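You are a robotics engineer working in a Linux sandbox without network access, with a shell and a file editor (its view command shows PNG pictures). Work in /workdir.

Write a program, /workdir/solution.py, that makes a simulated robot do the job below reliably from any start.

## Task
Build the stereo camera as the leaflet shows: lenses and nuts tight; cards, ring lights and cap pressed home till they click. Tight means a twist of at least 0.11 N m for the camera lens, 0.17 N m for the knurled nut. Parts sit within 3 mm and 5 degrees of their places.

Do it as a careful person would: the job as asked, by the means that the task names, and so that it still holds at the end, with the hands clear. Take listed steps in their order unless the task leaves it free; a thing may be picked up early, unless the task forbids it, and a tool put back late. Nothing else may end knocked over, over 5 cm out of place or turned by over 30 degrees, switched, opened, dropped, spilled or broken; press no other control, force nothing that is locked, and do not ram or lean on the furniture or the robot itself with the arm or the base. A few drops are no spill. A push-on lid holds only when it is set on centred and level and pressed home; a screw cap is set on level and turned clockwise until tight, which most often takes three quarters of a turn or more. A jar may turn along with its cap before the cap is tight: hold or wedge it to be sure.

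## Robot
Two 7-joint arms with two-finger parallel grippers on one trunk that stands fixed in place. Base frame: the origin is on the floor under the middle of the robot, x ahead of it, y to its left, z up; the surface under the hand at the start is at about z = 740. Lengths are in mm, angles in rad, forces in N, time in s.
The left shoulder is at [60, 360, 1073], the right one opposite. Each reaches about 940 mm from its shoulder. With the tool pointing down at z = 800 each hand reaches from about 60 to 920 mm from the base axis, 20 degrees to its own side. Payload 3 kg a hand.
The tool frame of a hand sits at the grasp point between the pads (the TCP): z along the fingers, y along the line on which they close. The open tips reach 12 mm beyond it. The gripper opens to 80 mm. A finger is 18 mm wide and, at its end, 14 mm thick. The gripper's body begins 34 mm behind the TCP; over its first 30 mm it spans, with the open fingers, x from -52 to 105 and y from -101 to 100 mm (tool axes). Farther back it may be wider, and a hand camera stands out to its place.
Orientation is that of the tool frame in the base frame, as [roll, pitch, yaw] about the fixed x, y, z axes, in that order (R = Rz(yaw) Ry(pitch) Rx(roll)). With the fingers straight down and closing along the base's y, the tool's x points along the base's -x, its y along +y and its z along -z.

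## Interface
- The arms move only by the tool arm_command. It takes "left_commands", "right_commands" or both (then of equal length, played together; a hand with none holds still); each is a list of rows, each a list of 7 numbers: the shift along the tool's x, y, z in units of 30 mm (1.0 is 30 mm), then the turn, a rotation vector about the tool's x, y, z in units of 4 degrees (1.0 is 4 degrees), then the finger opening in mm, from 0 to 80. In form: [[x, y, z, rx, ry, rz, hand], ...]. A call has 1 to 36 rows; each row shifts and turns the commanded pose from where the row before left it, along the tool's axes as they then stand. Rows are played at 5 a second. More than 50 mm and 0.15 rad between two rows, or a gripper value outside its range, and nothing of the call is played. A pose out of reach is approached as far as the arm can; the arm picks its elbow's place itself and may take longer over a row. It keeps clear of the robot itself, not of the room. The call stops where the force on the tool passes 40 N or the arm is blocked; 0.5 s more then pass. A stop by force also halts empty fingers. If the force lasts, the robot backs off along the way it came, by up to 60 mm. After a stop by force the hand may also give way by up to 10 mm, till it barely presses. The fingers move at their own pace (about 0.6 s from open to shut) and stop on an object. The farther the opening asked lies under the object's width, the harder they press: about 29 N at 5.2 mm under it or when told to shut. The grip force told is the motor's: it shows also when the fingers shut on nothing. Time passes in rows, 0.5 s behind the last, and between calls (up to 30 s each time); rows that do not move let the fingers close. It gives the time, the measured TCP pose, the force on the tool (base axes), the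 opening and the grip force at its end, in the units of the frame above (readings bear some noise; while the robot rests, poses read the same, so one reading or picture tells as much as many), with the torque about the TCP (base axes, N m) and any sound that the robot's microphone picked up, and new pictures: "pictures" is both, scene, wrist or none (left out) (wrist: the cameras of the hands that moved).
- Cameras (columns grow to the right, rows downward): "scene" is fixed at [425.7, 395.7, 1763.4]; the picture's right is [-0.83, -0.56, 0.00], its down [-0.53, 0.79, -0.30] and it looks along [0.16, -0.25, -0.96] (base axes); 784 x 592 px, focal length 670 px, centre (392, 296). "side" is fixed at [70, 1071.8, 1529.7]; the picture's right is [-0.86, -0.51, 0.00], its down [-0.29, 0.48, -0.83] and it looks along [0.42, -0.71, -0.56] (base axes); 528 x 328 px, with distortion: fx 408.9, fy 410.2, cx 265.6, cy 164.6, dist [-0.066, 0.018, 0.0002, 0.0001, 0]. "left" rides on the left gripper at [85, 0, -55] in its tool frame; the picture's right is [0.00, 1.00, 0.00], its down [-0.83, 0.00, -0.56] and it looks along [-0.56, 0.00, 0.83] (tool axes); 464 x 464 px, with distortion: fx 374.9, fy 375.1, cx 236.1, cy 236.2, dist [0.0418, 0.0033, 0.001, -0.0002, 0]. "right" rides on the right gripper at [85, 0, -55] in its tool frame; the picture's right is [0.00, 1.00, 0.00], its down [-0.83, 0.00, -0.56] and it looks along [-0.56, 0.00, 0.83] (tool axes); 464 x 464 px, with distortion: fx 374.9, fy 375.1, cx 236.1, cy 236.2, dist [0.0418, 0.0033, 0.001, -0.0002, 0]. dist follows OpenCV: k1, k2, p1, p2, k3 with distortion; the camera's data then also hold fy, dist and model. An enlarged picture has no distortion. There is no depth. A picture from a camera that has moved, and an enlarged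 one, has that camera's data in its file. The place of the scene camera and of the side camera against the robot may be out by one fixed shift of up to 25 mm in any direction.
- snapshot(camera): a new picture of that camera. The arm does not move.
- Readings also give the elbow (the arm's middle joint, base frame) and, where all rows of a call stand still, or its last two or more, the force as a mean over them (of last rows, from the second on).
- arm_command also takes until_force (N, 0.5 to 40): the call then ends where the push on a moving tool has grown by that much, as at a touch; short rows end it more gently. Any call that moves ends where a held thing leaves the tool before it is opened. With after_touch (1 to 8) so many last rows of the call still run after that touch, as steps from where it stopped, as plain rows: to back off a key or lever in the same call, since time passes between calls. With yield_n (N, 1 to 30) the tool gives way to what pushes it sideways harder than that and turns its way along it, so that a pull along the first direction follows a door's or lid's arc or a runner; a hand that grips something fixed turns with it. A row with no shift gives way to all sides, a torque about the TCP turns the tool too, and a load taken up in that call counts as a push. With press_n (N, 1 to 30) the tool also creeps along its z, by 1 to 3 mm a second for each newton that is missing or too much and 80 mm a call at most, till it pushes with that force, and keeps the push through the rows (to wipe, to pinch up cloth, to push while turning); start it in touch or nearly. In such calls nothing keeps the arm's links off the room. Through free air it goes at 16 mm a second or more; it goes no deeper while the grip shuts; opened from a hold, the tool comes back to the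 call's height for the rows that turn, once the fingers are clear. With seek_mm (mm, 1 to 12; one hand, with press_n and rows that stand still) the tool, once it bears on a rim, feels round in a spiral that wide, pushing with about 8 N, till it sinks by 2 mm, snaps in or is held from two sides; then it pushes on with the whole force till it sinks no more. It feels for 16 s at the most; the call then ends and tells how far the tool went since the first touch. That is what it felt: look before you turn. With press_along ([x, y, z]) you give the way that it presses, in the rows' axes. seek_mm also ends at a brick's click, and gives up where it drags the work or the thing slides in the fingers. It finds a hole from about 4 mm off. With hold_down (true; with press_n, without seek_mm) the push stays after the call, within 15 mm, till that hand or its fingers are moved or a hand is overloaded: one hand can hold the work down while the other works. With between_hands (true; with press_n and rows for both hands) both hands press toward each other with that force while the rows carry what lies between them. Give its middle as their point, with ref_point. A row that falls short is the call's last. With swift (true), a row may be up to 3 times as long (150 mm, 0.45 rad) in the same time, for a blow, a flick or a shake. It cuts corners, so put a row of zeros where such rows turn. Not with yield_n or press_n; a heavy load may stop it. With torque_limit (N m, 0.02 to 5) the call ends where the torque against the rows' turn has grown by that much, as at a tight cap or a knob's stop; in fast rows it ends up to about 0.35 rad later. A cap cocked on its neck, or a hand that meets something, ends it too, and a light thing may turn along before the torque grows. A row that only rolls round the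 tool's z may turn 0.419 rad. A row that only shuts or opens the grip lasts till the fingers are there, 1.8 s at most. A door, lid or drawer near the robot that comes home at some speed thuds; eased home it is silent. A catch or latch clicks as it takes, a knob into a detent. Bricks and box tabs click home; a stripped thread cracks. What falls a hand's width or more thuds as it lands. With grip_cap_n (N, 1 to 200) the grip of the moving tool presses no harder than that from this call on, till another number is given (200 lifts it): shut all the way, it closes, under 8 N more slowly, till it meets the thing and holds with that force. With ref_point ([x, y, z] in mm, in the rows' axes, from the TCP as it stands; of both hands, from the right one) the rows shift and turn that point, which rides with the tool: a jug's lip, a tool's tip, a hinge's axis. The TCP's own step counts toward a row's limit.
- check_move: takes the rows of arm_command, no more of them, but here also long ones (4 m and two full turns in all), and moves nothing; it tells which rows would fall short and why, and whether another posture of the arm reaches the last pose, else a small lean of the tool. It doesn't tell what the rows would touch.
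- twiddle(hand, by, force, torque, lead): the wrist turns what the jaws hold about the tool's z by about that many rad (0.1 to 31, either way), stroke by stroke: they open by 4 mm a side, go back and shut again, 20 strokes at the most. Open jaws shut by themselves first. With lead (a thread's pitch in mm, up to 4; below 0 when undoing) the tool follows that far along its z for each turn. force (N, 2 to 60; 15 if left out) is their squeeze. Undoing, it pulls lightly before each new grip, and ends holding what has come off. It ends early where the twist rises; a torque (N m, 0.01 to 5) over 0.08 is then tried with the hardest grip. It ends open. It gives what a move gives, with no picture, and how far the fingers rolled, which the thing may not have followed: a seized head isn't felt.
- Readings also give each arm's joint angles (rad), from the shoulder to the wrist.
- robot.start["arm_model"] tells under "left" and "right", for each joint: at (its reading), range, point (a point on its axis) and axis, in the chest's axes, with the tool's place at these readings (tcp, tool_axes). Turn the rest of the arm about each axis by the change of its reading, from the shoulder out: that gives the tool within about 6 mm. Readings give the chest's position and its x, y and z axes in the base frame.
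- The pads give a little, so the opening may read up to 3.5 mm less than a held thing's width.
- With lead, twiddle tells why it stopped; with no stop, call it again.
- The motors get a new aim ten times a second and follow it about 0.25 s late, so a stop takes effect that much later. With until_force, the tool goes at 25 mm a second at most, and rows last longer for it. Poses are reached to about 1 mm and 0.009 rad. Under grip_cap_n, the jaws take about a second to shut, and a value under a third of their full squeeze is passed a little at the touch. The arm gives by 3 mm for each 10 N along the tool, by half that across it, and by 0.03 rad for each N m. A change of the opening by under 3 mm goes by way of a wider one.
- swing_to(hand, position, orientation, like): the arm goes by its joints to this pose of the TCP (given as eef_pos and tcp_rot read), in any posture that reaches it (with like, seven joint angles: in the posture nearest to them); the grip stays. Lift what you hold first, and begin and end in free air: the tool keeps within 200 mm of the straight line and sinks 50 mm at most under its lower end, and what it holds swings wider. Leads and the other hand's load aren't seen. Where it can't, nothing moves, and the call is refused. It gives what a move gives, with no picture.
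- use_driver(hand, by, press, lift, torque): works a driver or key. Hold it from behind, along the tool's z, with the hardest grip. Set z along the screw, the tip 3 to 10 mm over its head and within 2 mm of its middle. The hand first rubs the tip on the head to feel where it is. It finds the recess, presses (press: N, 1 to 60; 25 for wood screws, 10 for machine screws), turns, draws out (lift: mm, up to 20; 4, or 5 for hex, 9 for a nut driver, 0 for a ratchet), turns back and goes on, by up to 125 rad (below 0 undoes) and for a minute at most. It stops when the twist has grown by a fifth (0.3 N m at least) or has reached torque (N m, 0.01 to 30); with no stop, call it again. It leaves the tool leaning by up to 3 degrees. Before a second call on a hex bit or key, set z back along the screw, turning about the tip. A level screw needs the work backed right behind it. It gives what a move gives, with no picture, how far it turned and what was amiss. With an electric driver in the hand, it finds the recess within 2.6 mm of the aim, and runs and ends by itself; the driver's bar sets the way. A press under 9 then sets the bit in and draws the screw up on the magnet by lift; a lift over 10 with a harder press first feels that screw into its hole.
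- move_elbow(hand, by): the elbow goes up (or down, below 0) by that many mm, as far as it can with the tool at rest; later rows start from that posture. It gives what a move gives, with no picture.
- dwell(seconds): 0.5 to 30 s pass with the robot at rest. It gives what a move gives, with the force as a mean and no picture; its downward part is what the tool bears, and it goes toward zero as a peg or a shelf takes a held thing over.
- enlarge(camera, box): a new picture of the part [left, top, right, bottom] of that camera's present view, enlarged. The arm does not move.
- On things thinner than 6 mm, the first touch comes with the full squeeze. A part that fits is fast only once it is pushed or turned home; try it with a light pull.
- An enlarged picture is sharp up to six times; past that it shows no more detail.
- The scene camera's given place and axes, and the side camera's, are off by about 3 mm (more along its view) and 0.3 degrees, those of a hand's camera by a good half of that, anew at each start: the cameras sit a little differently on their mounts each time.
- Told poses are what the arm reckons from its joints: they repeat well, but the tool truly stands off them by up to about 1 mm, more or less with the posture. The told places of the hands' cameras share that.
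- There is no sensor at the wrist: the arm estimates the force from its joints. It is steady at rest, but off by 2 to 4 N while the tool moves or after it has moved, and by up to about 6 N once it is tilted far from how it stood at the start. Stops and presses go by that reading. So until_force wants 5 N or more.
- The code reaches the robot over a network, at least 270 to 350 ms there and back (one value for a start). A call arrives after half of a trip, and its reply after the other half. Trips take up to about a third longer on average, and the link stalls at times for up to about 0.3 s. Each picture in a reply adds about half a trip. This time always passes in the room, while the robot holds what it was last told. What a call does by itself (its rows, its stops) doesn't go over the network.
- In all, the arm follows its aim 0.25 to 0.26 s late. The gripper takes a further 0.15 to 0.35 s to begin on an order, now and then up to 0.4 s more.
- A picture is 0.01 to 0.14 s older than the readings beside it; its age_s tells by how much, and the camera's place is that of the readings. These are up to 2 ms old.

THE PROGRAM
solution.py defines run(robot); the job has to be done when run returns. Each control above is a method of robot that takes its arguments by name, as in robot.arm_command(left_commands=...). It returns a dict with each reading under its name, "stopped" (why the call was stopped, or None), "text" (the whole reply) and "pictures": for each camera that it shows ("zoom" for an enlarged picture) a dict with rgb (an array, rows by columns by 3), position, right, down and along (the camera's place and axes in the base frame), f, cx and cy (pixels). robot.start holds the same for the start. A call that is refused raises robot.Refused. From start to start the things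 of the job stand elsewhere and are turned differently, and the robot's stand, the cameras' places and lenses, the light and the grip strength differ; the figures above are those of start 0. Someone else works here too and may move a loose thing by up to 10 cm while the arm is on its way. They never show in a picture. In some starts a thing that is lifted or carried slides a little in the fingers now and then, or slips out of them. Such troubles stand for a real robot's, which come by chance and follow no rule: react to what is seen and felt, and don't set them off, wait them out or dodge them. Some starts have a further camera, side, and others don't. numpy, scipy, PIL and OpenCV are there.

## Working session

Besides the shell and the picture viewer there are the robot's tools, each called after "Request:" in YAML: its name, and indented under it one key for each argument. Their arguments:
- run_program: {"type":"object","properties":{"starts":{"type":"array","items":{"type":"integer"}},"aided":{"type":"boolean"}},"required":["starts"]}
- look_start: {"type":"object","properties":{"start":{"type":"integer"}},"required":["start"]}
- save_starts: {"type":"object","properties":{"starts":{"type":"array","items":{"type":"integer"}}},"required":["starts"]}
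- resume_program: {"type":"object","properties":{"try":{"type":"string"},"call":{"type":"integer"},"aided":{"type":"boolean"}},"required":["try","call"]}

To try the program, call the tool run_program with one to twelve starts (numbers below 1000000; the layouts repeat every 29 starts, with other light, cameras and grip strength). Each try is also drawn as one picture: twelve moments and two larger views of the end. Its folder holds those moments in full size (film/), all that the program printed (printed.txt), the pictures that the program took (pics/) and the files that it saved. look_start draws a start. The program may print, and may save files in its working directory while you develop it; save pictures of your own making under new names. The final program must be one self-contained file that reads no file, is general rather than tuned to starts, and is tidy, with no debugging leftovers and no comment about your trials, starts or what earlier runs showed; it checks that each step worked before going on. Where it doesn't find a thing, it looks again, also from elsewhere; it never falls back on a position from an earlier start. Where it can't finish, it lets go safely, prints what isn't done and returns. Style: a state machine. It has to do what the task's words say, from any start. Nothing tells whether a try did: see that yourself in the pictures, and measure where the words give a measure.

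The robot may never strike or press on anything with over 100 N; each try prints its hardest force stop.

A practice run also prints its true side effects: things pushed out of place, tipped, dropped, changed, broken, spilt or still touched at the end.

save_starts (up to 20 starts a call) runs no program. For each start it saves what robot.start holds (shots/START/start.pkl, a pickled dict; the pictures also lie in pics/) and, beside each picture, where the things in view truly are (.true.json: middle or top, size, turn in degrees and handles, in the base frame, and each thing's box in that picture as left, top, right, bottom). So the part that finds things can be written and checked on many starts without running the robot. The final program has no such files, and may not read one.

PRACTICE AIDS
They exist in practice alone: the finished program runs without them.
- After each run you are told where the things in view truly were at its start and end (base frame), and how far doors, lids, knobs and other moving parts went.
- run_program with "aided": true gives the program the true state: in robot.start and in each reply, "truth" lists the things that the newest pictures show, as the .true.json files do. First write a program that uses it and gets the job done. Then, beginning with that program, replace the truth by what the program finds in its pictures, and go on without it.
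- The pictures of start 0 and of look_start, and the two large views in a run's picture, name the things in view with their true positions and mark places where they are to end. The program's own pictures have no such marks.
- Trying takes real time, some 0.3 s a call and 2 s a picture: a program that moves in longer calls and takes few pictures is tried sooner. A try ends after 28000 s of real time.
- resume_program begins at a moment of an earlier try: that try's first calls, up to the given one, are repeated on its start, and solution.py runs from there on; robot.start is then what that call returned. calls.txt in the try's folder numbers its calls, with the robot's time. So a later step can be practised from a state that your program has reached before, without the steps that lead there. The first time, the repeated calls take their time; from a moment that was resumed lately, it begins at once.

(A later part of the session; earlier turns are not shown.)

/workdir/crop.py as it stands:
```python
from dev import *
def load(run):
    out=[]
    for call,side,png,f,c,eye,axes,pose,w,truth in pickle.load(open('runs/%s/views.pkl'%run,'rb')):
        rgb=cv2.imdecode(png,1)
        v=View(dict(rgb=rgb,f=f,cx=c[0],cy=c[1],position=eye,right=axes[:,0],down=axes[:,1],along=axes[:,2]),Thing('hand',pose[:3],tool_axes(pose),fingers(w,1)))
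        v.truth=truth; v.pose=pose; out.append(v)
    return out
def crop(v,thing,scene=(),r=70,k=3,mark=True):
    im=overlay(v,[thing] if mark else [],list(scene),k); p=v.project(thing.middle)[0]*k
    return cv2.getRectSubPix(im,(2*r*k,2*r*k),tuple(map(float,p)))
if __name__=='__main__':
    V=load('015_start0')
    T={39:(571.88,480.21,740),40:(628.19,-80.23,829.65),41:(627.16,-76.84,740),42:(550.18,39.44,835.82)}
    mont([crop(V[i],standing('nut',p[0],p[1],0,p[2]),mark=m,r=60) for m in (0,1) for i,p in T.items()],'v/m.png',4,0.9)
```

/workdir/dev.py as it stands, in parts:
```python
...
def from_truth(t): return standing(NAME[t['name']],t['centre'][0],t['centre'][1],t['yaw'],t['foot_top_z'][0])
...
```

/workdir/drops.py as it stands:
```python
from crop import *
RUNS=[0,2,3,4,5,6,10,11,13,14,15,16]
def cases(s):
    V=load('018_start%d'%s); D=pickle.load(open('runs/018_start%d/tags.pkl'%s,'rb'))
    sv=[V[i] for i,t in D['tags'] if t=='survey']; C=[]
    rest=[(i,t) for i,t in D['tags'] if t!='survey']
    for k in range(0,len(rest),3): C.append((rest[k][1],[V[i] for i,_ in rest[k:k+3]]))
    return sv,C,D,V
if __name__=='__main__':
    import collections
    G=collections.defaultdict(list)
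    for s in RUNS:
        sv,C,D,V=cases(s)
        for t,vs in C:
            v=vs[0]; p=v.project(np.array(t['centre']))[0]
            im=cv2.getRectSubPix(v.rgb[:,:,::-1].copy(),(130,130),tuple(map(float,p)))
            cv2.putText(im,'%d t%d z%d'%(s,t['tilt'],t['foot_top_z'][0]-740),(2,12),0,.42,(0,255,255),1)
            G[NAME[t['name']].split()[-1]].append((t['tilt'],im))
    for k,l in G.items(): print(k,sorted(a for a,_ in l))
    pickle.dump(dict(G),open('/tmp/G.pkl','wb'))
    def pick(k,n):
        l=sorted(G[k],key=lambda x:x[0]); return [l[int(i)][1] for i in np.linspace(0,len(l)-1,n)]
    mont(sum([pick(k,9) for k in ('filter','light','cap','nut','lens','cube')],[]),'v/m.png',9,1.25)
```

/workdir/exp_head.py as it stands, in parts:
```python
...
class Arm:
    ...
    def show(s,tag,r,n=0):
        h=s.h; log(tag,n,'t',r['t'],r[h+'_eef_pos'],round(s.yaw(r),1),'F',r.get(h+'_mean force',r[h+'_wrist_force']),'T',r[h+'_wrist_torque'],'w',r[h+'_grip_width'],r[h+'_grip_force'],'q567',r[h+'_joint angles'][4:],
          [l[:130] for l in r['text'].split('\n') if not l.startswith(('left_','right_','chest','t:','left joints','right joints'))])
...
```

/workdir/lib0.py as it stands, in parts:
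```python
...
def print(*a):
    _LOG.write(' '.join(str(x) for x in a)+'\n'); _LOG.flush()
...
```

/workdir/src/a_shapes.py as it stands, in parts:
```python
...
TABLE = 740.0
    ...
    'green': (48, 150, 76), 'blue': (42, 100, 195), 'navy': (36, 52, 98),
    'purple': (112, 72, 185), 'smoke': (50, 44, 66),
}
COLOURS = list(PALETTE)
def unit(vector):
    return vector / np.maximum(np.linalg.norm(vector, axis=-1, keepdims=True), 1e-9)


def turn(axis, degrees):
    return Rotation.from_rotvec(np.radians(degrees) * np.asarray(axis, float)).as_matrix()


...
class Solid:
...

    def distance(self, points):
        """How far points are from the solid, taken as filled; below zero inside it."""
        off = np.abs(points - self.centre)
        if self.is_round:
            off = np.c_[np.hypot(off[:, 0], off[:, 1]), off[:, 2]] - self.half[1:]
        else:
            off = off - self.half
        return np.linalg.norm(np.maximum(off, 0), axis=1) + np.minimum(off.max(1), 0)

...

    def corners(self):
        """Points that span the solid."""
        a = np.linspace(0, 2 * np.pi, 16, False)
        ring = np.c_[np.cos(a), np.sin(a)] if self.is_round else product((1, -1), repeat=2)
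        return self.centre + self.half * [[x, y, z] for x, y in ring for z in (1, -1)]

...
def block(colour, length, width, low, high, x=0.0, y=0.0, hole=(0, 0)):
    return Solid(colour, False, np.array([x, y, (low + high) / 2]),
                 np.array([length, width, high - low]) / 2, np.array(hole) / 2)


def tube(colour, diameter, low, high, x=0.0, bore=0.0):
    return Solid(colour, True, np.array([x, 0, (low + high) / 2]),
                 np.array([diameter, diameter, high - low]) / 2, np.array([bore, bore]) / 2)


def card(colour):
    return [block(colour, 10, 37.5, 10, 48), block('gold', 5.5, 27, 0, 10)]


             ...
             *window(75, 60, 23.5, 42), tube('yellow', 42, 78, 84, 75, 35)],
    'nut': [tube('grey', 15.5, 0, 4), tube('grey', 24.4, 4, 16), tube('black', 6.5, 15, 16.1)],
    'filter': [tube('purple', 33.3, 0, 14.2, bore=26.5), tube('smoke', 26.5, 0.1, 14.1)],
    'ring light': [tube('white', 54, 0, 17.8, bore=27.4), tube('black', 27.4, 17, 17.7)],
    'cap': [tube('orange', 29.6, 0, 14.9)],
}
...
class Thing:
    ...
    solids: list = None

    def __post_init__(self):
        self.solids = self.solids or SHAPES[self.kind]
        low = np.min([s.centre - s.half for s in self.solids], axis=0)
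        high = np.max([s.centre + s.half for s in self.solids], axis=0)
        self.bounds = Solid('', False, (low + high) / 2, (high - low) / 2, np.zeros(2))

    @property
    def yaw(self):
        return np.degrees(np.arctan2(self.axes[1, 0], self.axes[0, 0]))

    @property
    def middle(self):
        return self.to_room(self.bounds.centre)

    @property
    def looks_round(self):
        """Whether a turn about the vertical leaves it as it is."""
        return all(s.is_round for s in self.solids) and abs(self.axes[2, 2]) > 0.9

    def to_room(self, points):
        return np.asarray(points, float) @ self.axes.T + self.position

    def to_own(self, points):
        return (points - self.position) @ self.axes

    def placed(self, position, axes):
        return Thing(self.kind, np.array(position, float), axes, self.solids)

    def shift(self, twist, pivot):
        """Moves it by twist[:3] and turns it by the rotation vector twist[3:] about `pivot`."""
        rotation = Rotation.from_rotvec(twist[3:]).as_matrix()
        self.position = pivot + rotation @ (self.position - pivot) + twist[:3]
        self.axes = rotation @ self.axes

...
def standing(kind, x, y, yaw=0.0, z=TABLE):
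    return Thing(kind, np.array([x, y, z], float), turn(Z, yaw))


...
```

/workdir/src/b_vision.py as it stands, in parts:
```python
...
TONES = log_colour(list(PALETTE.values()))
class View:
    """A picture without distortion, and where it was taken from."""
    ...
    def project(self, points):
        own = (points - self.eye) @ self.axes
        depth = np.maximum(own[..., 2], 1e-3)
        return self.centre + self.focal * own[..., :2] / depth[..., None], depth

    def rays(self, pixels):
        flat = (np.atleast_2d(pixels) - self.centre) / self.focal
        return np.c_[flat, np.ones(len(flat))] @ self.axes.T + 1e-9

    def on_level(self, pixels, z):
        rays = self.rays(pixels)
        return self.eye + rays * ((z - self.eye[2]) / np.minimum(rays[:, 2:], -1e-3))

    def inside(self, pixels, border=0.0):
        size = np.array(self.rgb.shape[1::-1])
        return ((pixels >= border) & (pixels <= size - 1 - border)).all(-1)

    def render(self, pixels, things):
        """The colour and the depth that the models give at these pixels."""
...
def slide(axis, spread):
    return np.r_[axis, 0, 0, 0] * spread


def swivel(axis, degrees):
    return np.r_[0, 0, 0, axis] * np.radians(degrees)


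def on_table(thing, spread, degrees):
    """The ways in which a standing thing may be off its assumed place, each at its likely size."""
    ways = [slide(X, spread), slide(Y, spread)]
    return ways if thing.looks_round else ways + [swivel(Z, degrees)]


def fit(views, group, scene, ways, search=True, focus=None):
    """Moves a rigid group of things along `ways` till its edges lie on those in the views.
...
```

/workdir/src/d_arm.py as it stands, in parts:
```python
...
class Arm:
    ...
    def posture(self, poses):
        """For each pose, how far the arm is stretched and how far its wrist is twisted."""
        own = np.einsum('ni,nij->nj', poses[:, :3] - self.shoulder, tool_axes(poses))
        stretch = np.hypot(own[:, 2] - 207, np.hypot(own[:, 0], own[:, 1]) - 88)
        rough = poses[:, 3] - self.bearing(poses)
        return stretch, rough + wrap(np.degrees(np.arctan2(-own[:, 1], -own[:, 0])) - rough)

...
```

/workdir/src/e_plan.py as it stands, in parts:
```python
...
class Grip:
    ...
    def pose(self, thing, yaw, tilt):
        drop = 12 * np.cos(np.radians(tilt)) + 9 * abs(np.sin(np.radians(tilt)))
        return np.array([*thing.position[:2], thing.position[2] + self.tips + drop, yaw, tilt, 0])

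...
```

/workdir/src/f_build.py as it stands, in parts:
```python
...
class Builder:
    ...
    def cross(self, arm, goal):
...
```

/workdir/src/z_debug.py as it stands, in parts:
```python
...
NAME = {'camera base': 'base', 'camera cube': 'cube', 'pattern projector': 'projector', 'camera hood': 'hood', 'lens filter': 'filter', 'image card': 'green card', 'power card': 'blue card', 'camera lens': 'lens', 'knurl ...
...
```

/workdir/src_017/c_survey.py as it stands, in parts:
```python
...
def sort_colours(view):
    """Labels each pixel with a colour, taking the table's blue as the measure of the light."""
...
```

View /workdir/v/m.png

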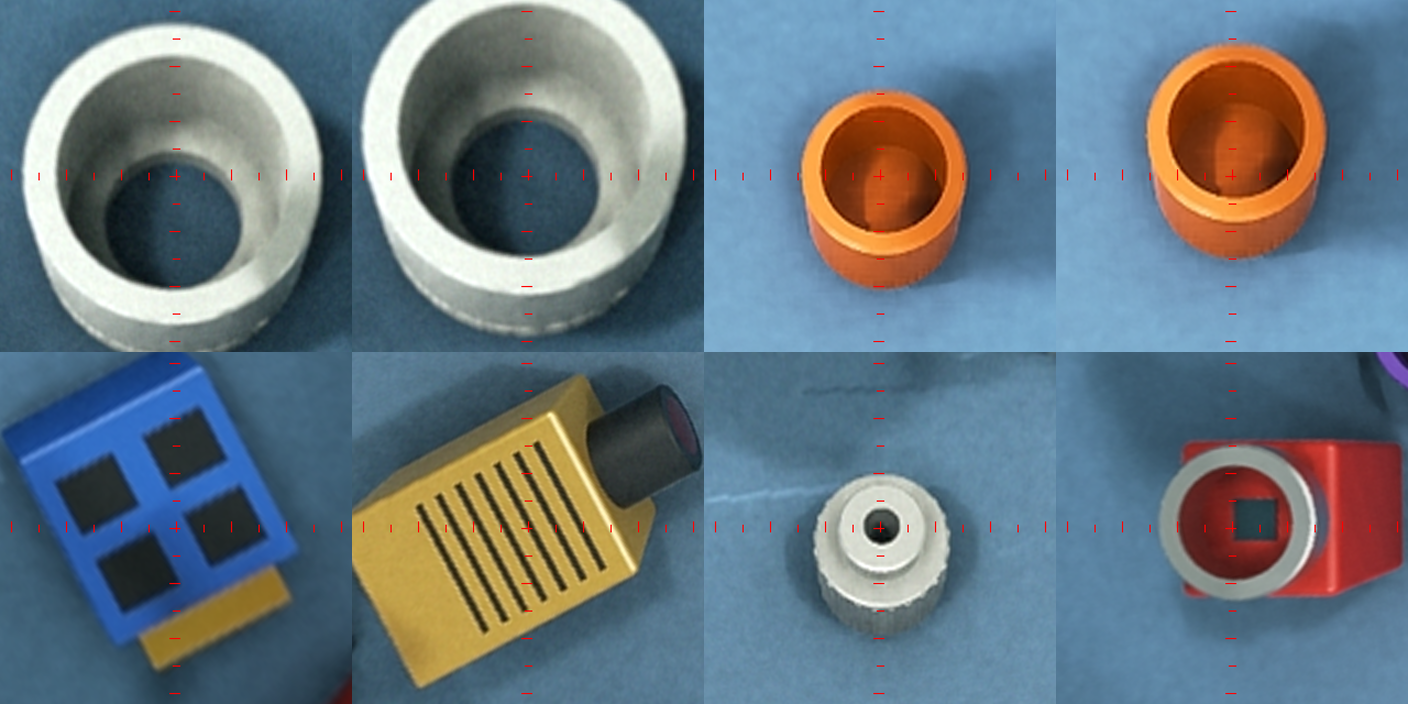

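```bash
cd /workdir; python - <<'E'
def sub(f,a,b):
    s=open(f).read(); assert s.count(a)==1,(f,a,s.count(a)); open(f,'w').write(s.replace(a,b))
f='src/a_shapes.py'
sub(f,"""    return [block(colour, 10, 37.5, 10, 48), block('gold', 5.5, 27, 0, 10)]
""","""    chips = [block('black', 10.2, 11.2, z, z + 11.2, y=y) for z in (15.3, 31.5) for y in (-8.6, 8.6)]
    return [block(colour, 10, 37.5, 10, 48), block('gold', 5.5, 27, 0, 10), *chips]
""")
sub(f,"tube('black', 6.5, 15, 16.1)]","tube('black', 6.5, -0.1, 16.1)]")
sub(f,"""    'ring light': [tube('white', 54, 0, 17.8, bore=27.4), tube('black', 27.4, 17, 17.7)],
    'cap': [tube('orange', 29.6, 0, 14.9)],""","""    'ring light': [tube('white', 54, 0, 17.8, bore=27.4), tube('black', 27.4, 17, 17.7),
                   tube('slate', 42.4, -0.1, 1)],
    'cap': [tube('orange', 29.6, 0, 14.9), tube('rust', 23, -0.1, 1)],""")
sub(f,"'smoke': (50, 44, 66),","'smoke': (50, 44, 66), 'rust': (150, 68, 18),")
sub(f,"""    @property
    def looks_round(self):""","""    @property
    def lean(self):
        return np.degrees(np.arccos(np.clip(self.axes[2, 2], -1, 1)))

    @property
    def is_round(self):
        return all(solid.is_round for solid in self.solids)

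    @property
    def looks_round(self):""")
sub(f,"return all(s.is_round for s in self.solids) and abs(self.axes[2, 2]) > 0.9","return self.is_round and abs(self.axes[2, 2]) > 0.99")
sub(f,"""    def distance(self, points):
        own = self.to_own(points)""","""    def corners(self):
        return self.to_room(np.vstack([solid.corners() for solid in self.solids]))

    def distance(self, points):
        own = self.to_own(points)""")
E
cat > src/c_tumbled.py <<'E'


# ---------------------------------------------------------------------------------------------
# Telling how a part lies
# ---------------------------------------------------------------------------------------------

# The labels that a model's colour may get in a picture, where they are not just its own name.
LOOKS = {
    'white': ('grey',), 'slate': ('grey', 'black'), 'wine': ('black', 'red', 'purple'),
    'navy': ('black', 'blue', 'purple'), 'smoke': ('purple', 'black'), 'gold': ('gold', 'yellow'),
    'yellow': ('gold', 'yellow', 'orange'), 'rust': ('orange', 'red'), 'orange': ('orange', 'red'),
    'grey': ('grey', 'black'), 'black': ('black', 'grey'), 'hand': COLOURS,
}
LOOKS_LIKE = np.array([[label in LOOKS.get(colour, (colour,)) for label in COLOURS] + [True]
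                       for colour in COLOURS])


def spread_directions(count):
    z, a = np.linspace(-1, 1, count + 2)[1:-1], np.arange(count) * np.pi * (3 - np.sqrt(5))
    return np.c_[np.sqrt(1 - z * z) * np.cos(a), np.sqrt(1 - z * z) * np.sin(a), z]


DIRECTIONS = spread_directions(240)


def tipping(start, end):
    """The shortest turn that takes one direction to another."""
    axis = np.cross(start, end)
    angle = np.arctan2(np.linalg.norm(axis), start @ end)
    return turn(unit(axis) if axis.any() else unit(np.cross(start, [1, 2, 3])), np.degrees(angle))


@lru_cache(None)
def aspects(kind):
    """A part as seen from each direction: points about its middle, their colours and their area."""
    model = standing(kind, 0, 0, z=1e4)
    size, seen = np.linalg.norm(model.bounds.half), []
    pixels = np.array(list(product(np.linspace(-1, 1, 50), repeat=2))) * size
    for direction in DIRECTIONS:
        right, down, along = tipping(Z, -direction).T
        view = View(dict(rgb=np.zeros((3, 3, 3)), position=model.middle - 6 * size * along,
                         right=right, down=down, along=along, f=6 * size, cx=0, cy=0))
        colour, depth = view.render(pixels, [model])
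        hits = np.flatnonzero(colour)
        some = hits[np.linspace(0, len(hits) - 1, 160).astype(int)]
        seen.append((view.eye + view.rays(pixels[some]) * depth[some, None] - model.middle,
                     colour[some], len(hits) * (size / 24.5) ** 2 / len(some)))
    return tuple(np.array(part) for part in zip(*seen))


class Evidence:
    """What a close view shows, set against what the known things would make it show."""
    STRIDE = 2

    def __init__(self, view, scene):
        self.view = view
        self.labels = sort_colours(view)[::self.STRIDE, ::self.STRIDE]
        pixels = np.argwhere(np.ones(self.labels.shape))[:, ::-1] * self.STRIDE
        colour, depth = (part.reshape(self.labels.shape) for part in view.render(pixels, scene))
        self.depth, self.expected = depth, LOOKS_LIKE[colour, self.labels]

    def gain(self, points, colours):
        """For each point, 1 if its colour explains the picture better than the scene, -1 if worse."""
        pixels, depth = self.view.project(points)
        last = np.array(self.labels.shape[::-1]) - 1
        cells = np.rint(pixels / self.STRIDE).astype(int).clip(0, last)
        cells = cells[..., 1], cells[..., 0]
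        shows = self.view.inside(pixels) & (depth < self.depth[cells] + 3)
        return shows * (LOOKS_LIKE[colours, self.labels[cells]].astype(int) - self.expected[cells])

    def support(self, kind, middles, axes):
        """The area of the picture, in square mm, that each of many poses of a part explains."""
        points, colours, areas = aspects(kind)
        which = (np.einsum('ni,nij->nj', self.view.eye - middles, axes) @ DIRECTIONS.T).argmax(1)
        points = middles[:, None] + points[which] @ axes.transpose(0, 2, 1)
        return self.gain(points, colours[which]).sum(1) * areas[which]


def resting(thing, up, floor=TABLE):
    """The thing laid down where it is, with the direction `up` made vertical."""
    thing = thing.placed(thing.position, thing.axes)
    thing.shift(np.r_[0, 0, 0, Rotation.from_matrix(tipping(up, Z)).as_rotvec()], thing.middle)
    thing.position[2] += floor - thing.corners()[:, 2].min()
    return thing


def faces(thing):
    """The directions in the room that point up when the thing rests on one of its faces."""
    along = thing.axes[:, 2]
    if thing.is_round:
        side = unit(Z - along * along[2]) if abs(along[2]) < 0.999 else thing.axes[:, 0]
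        return np.array([along, -along, side])
    return np.vstack([thing.axes.T, -thing.axes.T])


def identify(guess, views, scene):
    """How a part lies near a guessed place, in whatever attitude. Also gives how sure that is."""
    kind, random = guess.kind, np.random.default_rng(0)
    evidence = [Evidence(view, scene) for view in views]
    size = np.linalg.norm(guess.bounds.half)
    corners = standing(kind, 0, 0).corners() - standing(kind, 0, 0).middle

    def support(middles, axes):
        sunk = np.maximum(TABLE - 1 - middles[:, 2] - (axes[:, 2] @ corners.T).min(1), 0)
        return sum(e.support(kind, middles, axes) for e in evidence) - 8 * size * sunk

    def improve(middle, axes, millimetres, degrees):
        for scale in 0.75 ** np.arange(9):
            steps = random.normal(size=(70, 6)) * scale * np.repeat([millimetres, degrees], 3)
            turns = Rotation.from_rotvec(steps[:, 3:], degrees=True)
            merit = support(middle + steps[:, :3], turns.as_matrix() @ axes)
            step = steps[np.argsort(merit)[-7:]].mean(0)
            middle, axes = middle + step[:3], Rotation.from_rotvec(step[3:], True).as_matrix() @ axes
        return support(middle[None], axes[None])[0], middle, axes

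    ticks = np.arange(-45, 46, 5)
    middles = guess.middle + np.array(list(product(ticks, ticks, np.arange(-100, 101, 5))))
    middles = middles[(middles[:, 2] > TABLE + 3) & (middles[:, 2] < TABLE + 130)]
    middle = middles[support(middles, np.tile(guess.axes, (len(middles), 1, 1))).argmax()]
    attitudes = Rotation.random(2500, random_state=0).as_matrix()
    attitudes = attitudes[np.argsort(-support(np.tile(middle, (len(attitudes), 1)), attitudes))]
    tries = []
    while len(attitudes) and len(tries) < 10:
        tries.append(improve(middle, attitudes[0], size / 6, 400 / size ** 0.9))
        alike = np.abs(np.einsum('nij,ij->nj', attitudes, attitudes[0])) > 0.8
        attitudes = attitudes[~((attitudes[:, :, 2] @ attitudes[0, :, 2] > 0.8)
                                & (alike[:, 0] | guess.is_round))]
    tries.sort(key=lambda item: -item[0])
    _, middle, axes = tries[0]
    tries = tries[:3] + [improve(middle, axes @ turn(Y, 180), size / 12, 4)]
    found = []
    for _, middle, axes in tries:
        thing = guess.placed(middle - axes @ guess.bounds.centre, axes)
        ways = ([slide(axis, 2) for axis in np.eye(3)]
                + [swivel(axis, 120 / size) for axis in axes.T[:2 if thing.is_round else 3]])
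        for _ in range(2):
            score, count = fit(views, [thing], scene, ways, False)
        flat = resting(thing, max(faces(thing), key=lambda face: face[2]))
        if np.abs(flat.corners() - thing.corners()).max() < 6:
            flat_score = fit(views, [flat], scene, on_table(flat, 2, 120 / size), False)[0] + 0.05
            score, thing = max((score, thing), (flat_score, flat), key=lambda item: item[0])
        area = support(thing.middle[None], thing.axes[None])[0]
        found.append((score * min(1.0, count / 60) * np.clip(area / (tries[0][0] + 1), 0, 1), area, thing))
    sure, area, thing = max(found, key=lambda item: item[0])
    identify.info = [(round(s, 2), int(a), int(t.lean)) for s, a, t in found]
    return sure * min(1.0, area / (0.25 * len(views) * 160 * aspects(kind)[2].min())), thing
E
cat > t7.py <<'E'
"""identify benchmark on the dropped parts"""
from drops import *
def rough(t):
    k=NAME[t['name']]; m=standing(k,0,0); R=turn(Z,t['yaw'])@turn(Y,t['tilt'])
    return m.placed(np.array(t['centre'])-R@m.bounds.centre,R)
def one(s):
    sv,C,D,V=cases(s); rng=np.random.default_rng(s); out=[]
    base=[from_truth(t) for v in sv for t in v.truth if t['name']=='camera base'][:1]
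    known=[(t,from_truth(t)) for t,_ in C if t['tilt']==0]
    for t,vs in C:
        c=np.array(t['centre']); k=NAME[t['name']]
        if np.linalg.norm(vs[0].pose[:2]-c[:2])>40 or (len(sys.argv)>1 and not any(a in k for a in sys.argv[1:])): continue
        scene=base+[o for tt,o in known if tt is not t]
        g=standing(k,*(c[:2]+rng.normal(size=2)*7),t['yaw'] if k=='hood' else 0); t0=time.time()
        sure,th=identify(g,vs,scene); err=np.linalg.norm(th.middle-c); lean=th.lean
        if k=='filter': lean=min(lean,180-lean); tt=min(t['tilt'],180-t['tilt'])
        else: tt=t['tilt']
        bad=err>2.5 or abs(lean-tt)>5
        out.append((k,sure,err,bad,time.time()-t0))
        if bad or sure<.5:
            print(s,k,'true',t['centre'],t['tilt'],'got',th.middle.round(1),int(th.lean),'sure %.2f'%sure,identify.info,'BAD' if bad else '',flush=True)
            cv2.imwrite('/tmp/bad_%d_%s_%d.png'%(s,k[:4],c[0]),np.hstack([crop(v,th,scene,r=70,k=1) for v in vs]))
    return out
if __name__=='__main__':
    import os,multiprocessing as mp
    os.system('rm -f /tmp/bad_*.png')
    R=sum(mp.Pool(2).map(one,RUNS,1),[])
    for k in sorted({r[0] for r in R}):
        a=np.array([r[1:] for r in R if r[0]==k],float); print('%-11s n %2d bad %d sure min %.2f med %.2f err med %.1f max %.1f t %.1f'%(k,len(a),a[:,2].sum(),a[:,0].min(),np.median(a[:,0]),np.median(a[:,1]),a[:,1].max(),a[:,3].mean()))
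E
export OMP_NUM_THREADS=1 OPENBLAS_NUM_THREADS=1; time python t7.py
```

```text
2 blue card true [643.0, 518.0, 745.0] 90 got [686.3 452.5 866.8] 124 sure 0.00 [(np.float64(0.0), 0, 124), (np.float64(0.0), 0, 40), (np.float64(0.0), 0, 44), (np.float64(0.0), 0, 52)] BAD
0 blue card true [474.0, 376.0, 759.0] 90 got [533.2 339.7 855.6] 23 sure 0.05 [(np.float64(0.03), 66, 19), (np.float64(0.15), 113, 23), (np.float64(0.05), 96, 42), (np.float64(0.0), 0, 164)] BAD
2 nut true [736.0, 288.0, 752.0] 90 got [760.2 311.6 748.1] 0 sure 0.21 [(np.float64(0.21), 1717, 0), (np.float64(0.12), 1694, 11), (np.float64(0.17), 1679, 13), (np.float64(0.14), 1610, 179)] BAD
0 hood true [793.0, 308.0, 782.0] 0 got [801.8 310.9 782. ] 0 sure 0.59 [(np.float64(0.59), 43236, 0), (np.float64(0.32), 35442, 179), (np.float64(0.18), 33998, 69), (np.float64(0.32), 35726, 179)] BAD
2 hood true [847.0, 64.0, 782.0] 0 got [846.4  73.  782. ] 0 sure 0.56 [(np.float64(0.22), 46280, 84), (np.float64(0.56), 45077, 0), (np.float64(0.2), 36666, 96), (np.float64(0.19), 39961, 90)] BAD
4 blue card true [612.0, 508.0, 745.0] 90 got [657.4 552.2 855.7] 92 sure 0.00 [(np.float64(0.01), 29, 92), (np.float64(0.0), 0, 53), (np.float64(0.0), 0, 134), (np.float64(0.0), 0, 86)] BAD
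4 green card true [850.0, 457.0, 759.0] 90 got [893.  506.8 862.4] 139 sure 0.00 [(np.float64(0.0), 0, 139), (np.float64(0.0), 0, 87), (np.float64(0.0), 0, 31), (np.float64(0.0), 0, 42)] BAD
4 nut true [614.0, 101.0, 748.0] 180 got [614.3 103.1 750.8] 41 sure 0.32 [(np.float64(0.29), 636, 22), (np.float64(0.32), 1111, 41), (np.float64(0.27), 878, 41), (np.float64(0.28), 670, 139)] BAD
4 lens true [568.0, -63.0, 755.0] 0 got [599.4 -13.2 860.1] 105 sure 0.00 [(np.float64(0.0), 0, 105), (np.float64(0.0), 0, 57), (np.float64(0.0), 0, 53), (np.float64(0.0), 0, 73)] BAD
4 lens true [687.0, -163.0, 755.0] 180 got [ 724.3 -108.   859.8] 32 sure 0.00 [(np.float64(0.0), 0, 32), (np.float64(0.0), 0, 92), (np.float64(0.0), 0, 78), (np.float64(0.0), 0, 148)] BAD
3 hood true [871.0, 150.0, 782.0] 0 got [884.8 159.7 767. ] 90 sure 0.48 [(np.float64(0.25), 42034, 89), (np.float64(0.31), 40157, 96), (np.float64(0.11), 39036, 0), (np.float64(0.48), 50056, 90)] BAD
3 lens true [604.0, -48.0, 755.0] 180 got [636.5 -30.4 755.6] 180 sure 0.76 [(np.float64(0.76), 2176, 180), (np.float64(0.21), 1659, 90), (np.float64(0.21), 1744, 90), (np.float64(0.16), 701, 0)] BAD
6 green card true [617.0, 542.0, 759.0] 90 got [656.7 599.  860.6] 103 sure 0.00 [(np.float64(0.0), 0, 103), (np.float64(0.0), 0, 60), (np.float64(0.0), 0, 82), (np.float64(0.0), 0, 74)] BAD
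6 blue card true [531.0, 112.0, 764.0] 180 got [459.   61.7 841.7] 168 sure 0.02 [(np.float64(0.06), 94, 168), (np.float64(0.0), 65, 177), (np.float64(0.0), 54, 127), (np.float64(0.04), 63, 12)] BAD
6 nut true [760.0, 26.0, 748.0] 180 got [762.3  27.7 748.2] 15 sure 0.41 [(np.float64(0.34), 1251, 37), (np.float64(0.41), 1190, 15), (np.float64(0.4), 1093, 16), (np.float64(0.33), 947, 138)] BAD
5 nut true [815.0, 116.0, 753.0] 90 got [820.2 115.4 752.7] 142 sure 0.21 [(np.float64(0.2), 700, 30), (np.float64(0.21), 754, 30), (np.float64(0.2), 710, 11), (np.float64(0.21), 682, 142)] BAD
6 lens true [707.0, -132.0, 755.0] 90 got [ 709.7 -130.5  758. ] 165 sure 0.18 [(np.float64(0.18), 1092, 165), (np.float64(0.01), 88, 101), (np.float64(0.02), 160, 102), (np.float64(0.05), 330, 14)] BAD
6 cap true [847.0, -229.0, 752.0] 0 got [ 846.2 -230.3  754.7] 90 sure 0.16 [(np.float64(0.0), -123, 106), (np.float64(0.2), 277, 90), (np.float64(0.0), -28, 83), (np.float64(0.0), -240, 74)] BAD
11 blue card true [557.0, 396.0, 745.0] 90 got [606.4 345.7 863.4] 66 sure 0.00 [(np.float64(0.0), 0, 66), (np.float64(0.0), 0, 109), (np.float64(0.0), 0, 74), (np.float64(0.0), 0, 113)] BAD
10 nut true [606.0, 63.0, 771.0] 77 got [588.7  15.2 761.1] 94 sure 0.30 [(np.float64(0.18), 261, 139), (np.float64(0.17), 277, 75), (np.float64(0.3), 313, 94), (np.float64(0.26), 317, 44)] BAD
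11 lens true [555.0, -192.0, 755.0] 90 got [ 491.1 -161.9  761.9] 132 sure 0.01 [(np.float64(0.0), 3126, 117), (np.float64(0.01), 3004, 132), (np.float64(0.0), 3091, 134), (np.float64(0.0), 2726, 75)] BAD
10 lens true [481.0, -627.0, 755.0] 90 got [ 512.6 -685.8  807.3] 157 sure 0.12 [(np.float64(0.11), 2355, 169), (np.float64(0.12), 2383, 157), (np.float64(0.1), 2406, 71), (np.float64(0.1), 2042, 6)] BAD
14 cap true [860.0, 563.0, 747.0] 180 got [860.9 563.  747.5] 0 sure 0.92 [(np.float64(0.9), 2118, 180), (np.float64(0.92), 2208, 0), (np.float64(0.92), 2174, 179), (np.float64(0.91), 2180, 0)] BAD
13 green card true [726.0, 309.0, 769.0] 0 got [723.8 324.9 760.6] 77 sure 0.12 [(np.float64(0.07), 1930, 83), (np.float64(0.07), 1835, 63), (np.float64(0.12), 1870, 77), (np.float64(0.03), 1244, 94)] BAD
13 lens true [600.0, -176.0, 755.0] 0 got [ 558.5 -216.9  759.9] 95 sure 0.13 [(np.float64(0.1), 1515, 114), (np.float64(0.13), 1295, 95), (np.float64(0.11), 1431, 63), (np.float64(0.11), 930, 63)] BAD
14 hood true [776.0, 114.0, 782.0] 0 got [776.9 125.5 782.8] 0 sure 0.58 [(np.float64(0.58), 39491, 0), (np.float64(0.15), 37410, 87), (np.float64(0.08), 33303, 106), (np.float64(0.25), 28677, 179)] BAD
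13 lens true [834.0, -347.0, 755.0] 180 got [ 885.  -316.3  854.1] 148 sure 0.03 [(np.float64(0.01), 98, 31), (np.float64(0.06), 80, 42), (np.float64(0.03), 92, 167), (np.float64(0.11), 146, 148)] BAD
15 nut true [527.0, 660.0, 753.0] 90 got [465.1 689.8 752.2] 21 sure 0.09 [(np.float64(0.08), 1601, 25), (np.float64(0.08), 1569, 31), (np.float64(0.09), 1634, 21), (np.float64(0.08), 1568, 158)] BAD
15 projector true [639.0, 538.0, 752.0] 90 got [622.5 534.8 752.5] 90 sure 0.52 [(np.float64(0.34), 2868, 91), (np.float64(0.24), 2485, 96), (np.float64(0.52), 3233, 90), (np.float64(0.1), 1404, 93)] BAD
15 lens true [704.0, 314.0, 755.0] 180 got [755.6 296.4 760.5] 69 sure 0.11 [(np.float64(0.09), 2840, 117), (np.float64(0.1), 2835, 112), (np.float64(0.11), 2832, 102), (np.float64(0.11), 2448, 69)] BAD
15 blue card true [814.0, 288.0, 749.0] 96 got [779.3 286.9 755.2] 100 sure 0.06 [(np.float64(0.06), 1742, 100), (np.float64(0.04), 1754, 102), (np.float64(0.03), 1856, 103), (np.float64(0.04), 1324, 80)] BAD
16 blue card true [832.0, 190.0, 759.0] 90 got [891.5 235.1 856.9] 17 sure 0.08 [(np.float64(0.06), 113, 9), (np.float64(0.07), 144, 12), (np.float64(0.18), 153, 17), (np.float64(0.04), 21, 168)] BAD
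16 ring light true [549.0, 21.0, 749.0] 0 got [493.   20.2 779.2] 19 sure 0.06 [(np.float64(0.04), 5802, 168), (np.float64(0.06), 5600, 19), (np.float64(0.04), 5789, 167), (np.float64(0.04), 5798, 15)] BAD
15 nut true [684.0, 2.0, 764.0] 90 got [697.9  56.  750.2] 19 sure 0.00 [(np.float64(0.0), -246, 44), (np.float64(0.02), 10, 19), (np.float64(0.0), -233, 114), (np.float64(0.0), -51, 138)] BAD
16 cap true [602.0, -141.0, 747.0] 180 got [ 602.  -141.3  747.5] 0 sure 0.95 [(np.float64(0.94), 2244, 0), (np.float64(0.95), 2264, 0), (np.float64(0.95), 2249, 0), (np.float64(0.94), 2232, 180)] BAD
15 lens true [658.0, -291.0, 755.0] 180 got [ 715.8 -269.1  754.5] 90 sure 0.10 [(np.float64(0.12), 507, 90), (np.float64(0.02), 234, 46), (np.float64(0.03), 345, 48), (np.float64(0.02), 98, 90)] BAD
15 cap true [721.0, -402.0, 747.0] 180 got [ 720.7 -401.4  747.5] 0 sure 1.02 [(np.float64(1.01), 2173, 0), (np.float64(0.99), 2188, 179), (np.float64(1.02), 2175, 0), (np.float64(0.98), 2166, 180)] BAD
blue card   n  7 bad 7 sure min 0.00 med 0.02 err med 123.1 max 144.9 t 1.9
cap         n 10 bad 4 sure min 0.16 med 0.94 err med 1.0 max 3.1 t 1.8
cube        n 19 bad 0 sure min 0.68 med 0.82 err med 1.1 max 2.2 t 2.1
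filter      n 23 bad 0 sure min 0.74 med 0.91 err med 0.8 max 2.0 t 1.8
green card  n  9 bad 3 sure min 0.00 med 0.76 err med 1.3 max 123.1 t 2.2
hood        n  7 bad 4 sure min 0.48 med 0.59 err med 9.0 max 22.6 t 4.3
lens        n 17 bad 10 sure min 0.00 med 0.18 err med 37.0 max 124.1 t 1.9
nut         n 18 bad 7 sure min 0.00 med 0.71 err med 1.4 max 68.7 t 1.8
projector   n 10 bad 1 sure min 0.52 med 0.84 err med 1.2 max 16.9 t 2.1
ring light  n 23 bad 1 sure min 0.06 med 0.92 err med 0.9 max 63.7 t 2.0
real	2m34.710s
user	4m48.575s
sys	0m9.535s
```

```bash
cd /workdir; cat > t8.py <<'E'
"""tones seen for each model colour"""
from drops import *
import collections
S=collections.defaultdict(list)
for s in RUNS:
    V=load('018_start%d'%s); D=pickle.load(open('runs/018_start%d/tags.pkl'%s,'rb')); first=D['tags'][0][0]
    for v in V[12:first]+V[first+14::2]:
        if v.pose[2]>900: continue
        T=[from_truth(t) for t in v.truth if t['tilt']==0 and t['name'] in NAME]
        tones=v.tones; bl=(tones[...,2]-tones[...,0]>.3)&(tones[...,1]-tones[...,0]>.15); tones=tones-np.median(tones[bl],0)+TONES[0]
        px=np.argwhere(np.ones((116,116)))[:,::-1]*4
        c=v.render(px,T)[0].reshape(116,116).astype(np.uint8); k=np.ones((3,3),np.uint8)
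        pure=cv2.erode(c,k)==cv2.dilate(c,k)
        near=np.linalg.norm(v.on_level(px,TABLE)[:,:2]-v.pose[:2],axis=1).reshape(116,116)<60
        for i in np.unique(c):
            m=pure&(c==i)&near
            if m.sum()>4: t=tones[::4,::4][m]; S[COLOURS[i]].append(t[np.random.randint(0,len(t),30)])
for k,l in S.items():
    t=np.vstack(l); ch=np.diff(t,axis=1); T0=TONES[COLOURS.index(k)]
    f=lambda a:np.round(np.percentile(a,[5,25,50,75,95]),2)
    print('%-7s n%3d model'%(k,len(l)),np.round(np.diff(T0),2),round(T0.mean(),2),'g-r',f(ch[:,0]),'b-g',f(ch[:,1]),'lum',f(t.mean(1)))
E
python t8.py
```

```text
table   n397 model [0.42 0.23] 4.88 g-r [0.15 0.38 0.41 0.43 0.47] b-g [0.06 0.21 0.23 0.24 0.25] lum [4.39 4.74 4.9  4.99 5.16]
orange  n 22 model [-0.61 -0.92] 4.77 g-r [-0.59 -0.54 -0.5  -0.41 -0.28] b-g [-0.96 -0.86 -0.79 -0.61 -0.37] lum [3.89 4.62 4.76 4.9  5.07]
purple  n 51 model [-0.39  0.85] 4.84 g-r [-0.18 -0.11 -0.05  0.04  0.17] b-g [0.59 0.68 0.73 0.76 0.8 ] lum [3.82 4.21 4.47 4.8  4.97]
smoke   n 54 model [-0.1   0.33] 4.17 g-r [-0.03  0.04  0.08  0.12  0.19] b-g [0.25 0.33 0.39 0.44 0.6 ] lum [3.5  3.81 3.94 4.06 4.26]
black   n109 model [0.09 0.08] 3.87 g-r [0.14 0.25 0.34 0.4  0.46] b-g [-0.06  0.07  0.14  0.19  0.23] lum [3.17 3.61 3.87 4.26 4.57]
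navy    n 27 model [0.29 0.54] 4.24 g-r [0.32 0.41 0.49 0.54 0.6 ] b-g [0.3  0.39 0.44 0.49 0.55] lum [4.03 4.14 4.2  4.27 4.57]
white   n 56 model [ 0.   -0.05] 5.46 g-r [0.01 0.08 0.1  0.13 0.15] b-g [-0.58 -0.    0.02  0.04  0.07] lum [4.9  5.3  5.5  5.58 5.7 ]
grey    n 90 model [ 0.02 -0.02] 5.31 g-r [-0.09  0.12  0.14  0.17  0.26] b-g [0.   0.02 0.04 0.07 0.15] lum [4.45 4.92 5.19 5.35 5.52]
green   n 22 model [ 0.99 -0.61] 4.55 g-r [0.5  0.94 1.05 1.09 1.19] b-g [-0.55 -0.52 -0.48 -0.42 -0.13] lum [3.75 4.31 4.46 4.67 4.79]
red     n 42 model [-1.47 -0.04] 4.39 g-r [-1.07 -0.98 -0.9  -0.7   0.41] b-g [-0.05  0.01  0.07  0.1   0.17] lum [3.84 4.13 4.27 4.39 4.67]
wine    n 12 model [-0.74  0.09] 4.06 g-r [-0.97 -0.81 -0.63 -0.51 -0.18] b-g [0.05 0.06 0.1  0.13 0.19] lum [3.41 3.78 3.94 4.03 4.18]
gold    n 19 model [-0.16 -0.8 ] 4.93 g-r [-0.08 -0.02  0.03  0.09  0.2 ] b-g [-0.62 -0.51 -0.4  -0.3  -0.13] lum [4.05 4.36 4.64 4.78 5.23]
blue    n 16 model [0.73 0.61] 4.68 g-r [-0.03  0.63  0.75  0.78  0.86] b-g [-0.5   0.53  0.57  0.63  0.67] lum [4.07 4.59 4.78 4.85 4.99]
yellow  n 21 model [-0.17 -1.79] 4.78 g-r [-0.14 -0.09 -0.04  0.    0.09] b-g [-1.58 -1.36 -1.19 -1.03 -0.52] lum [4.18 4.51 4.77 4.91 5.07]
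hand    n  1 model [0. 0.] 2.48 g-r [0.24 0.27 0.29 0.34 0.39] b-g [0.05 0.07 0.09 0.17 0.21] lum [3.88 4.12 4.2  4.79 4.85]
```

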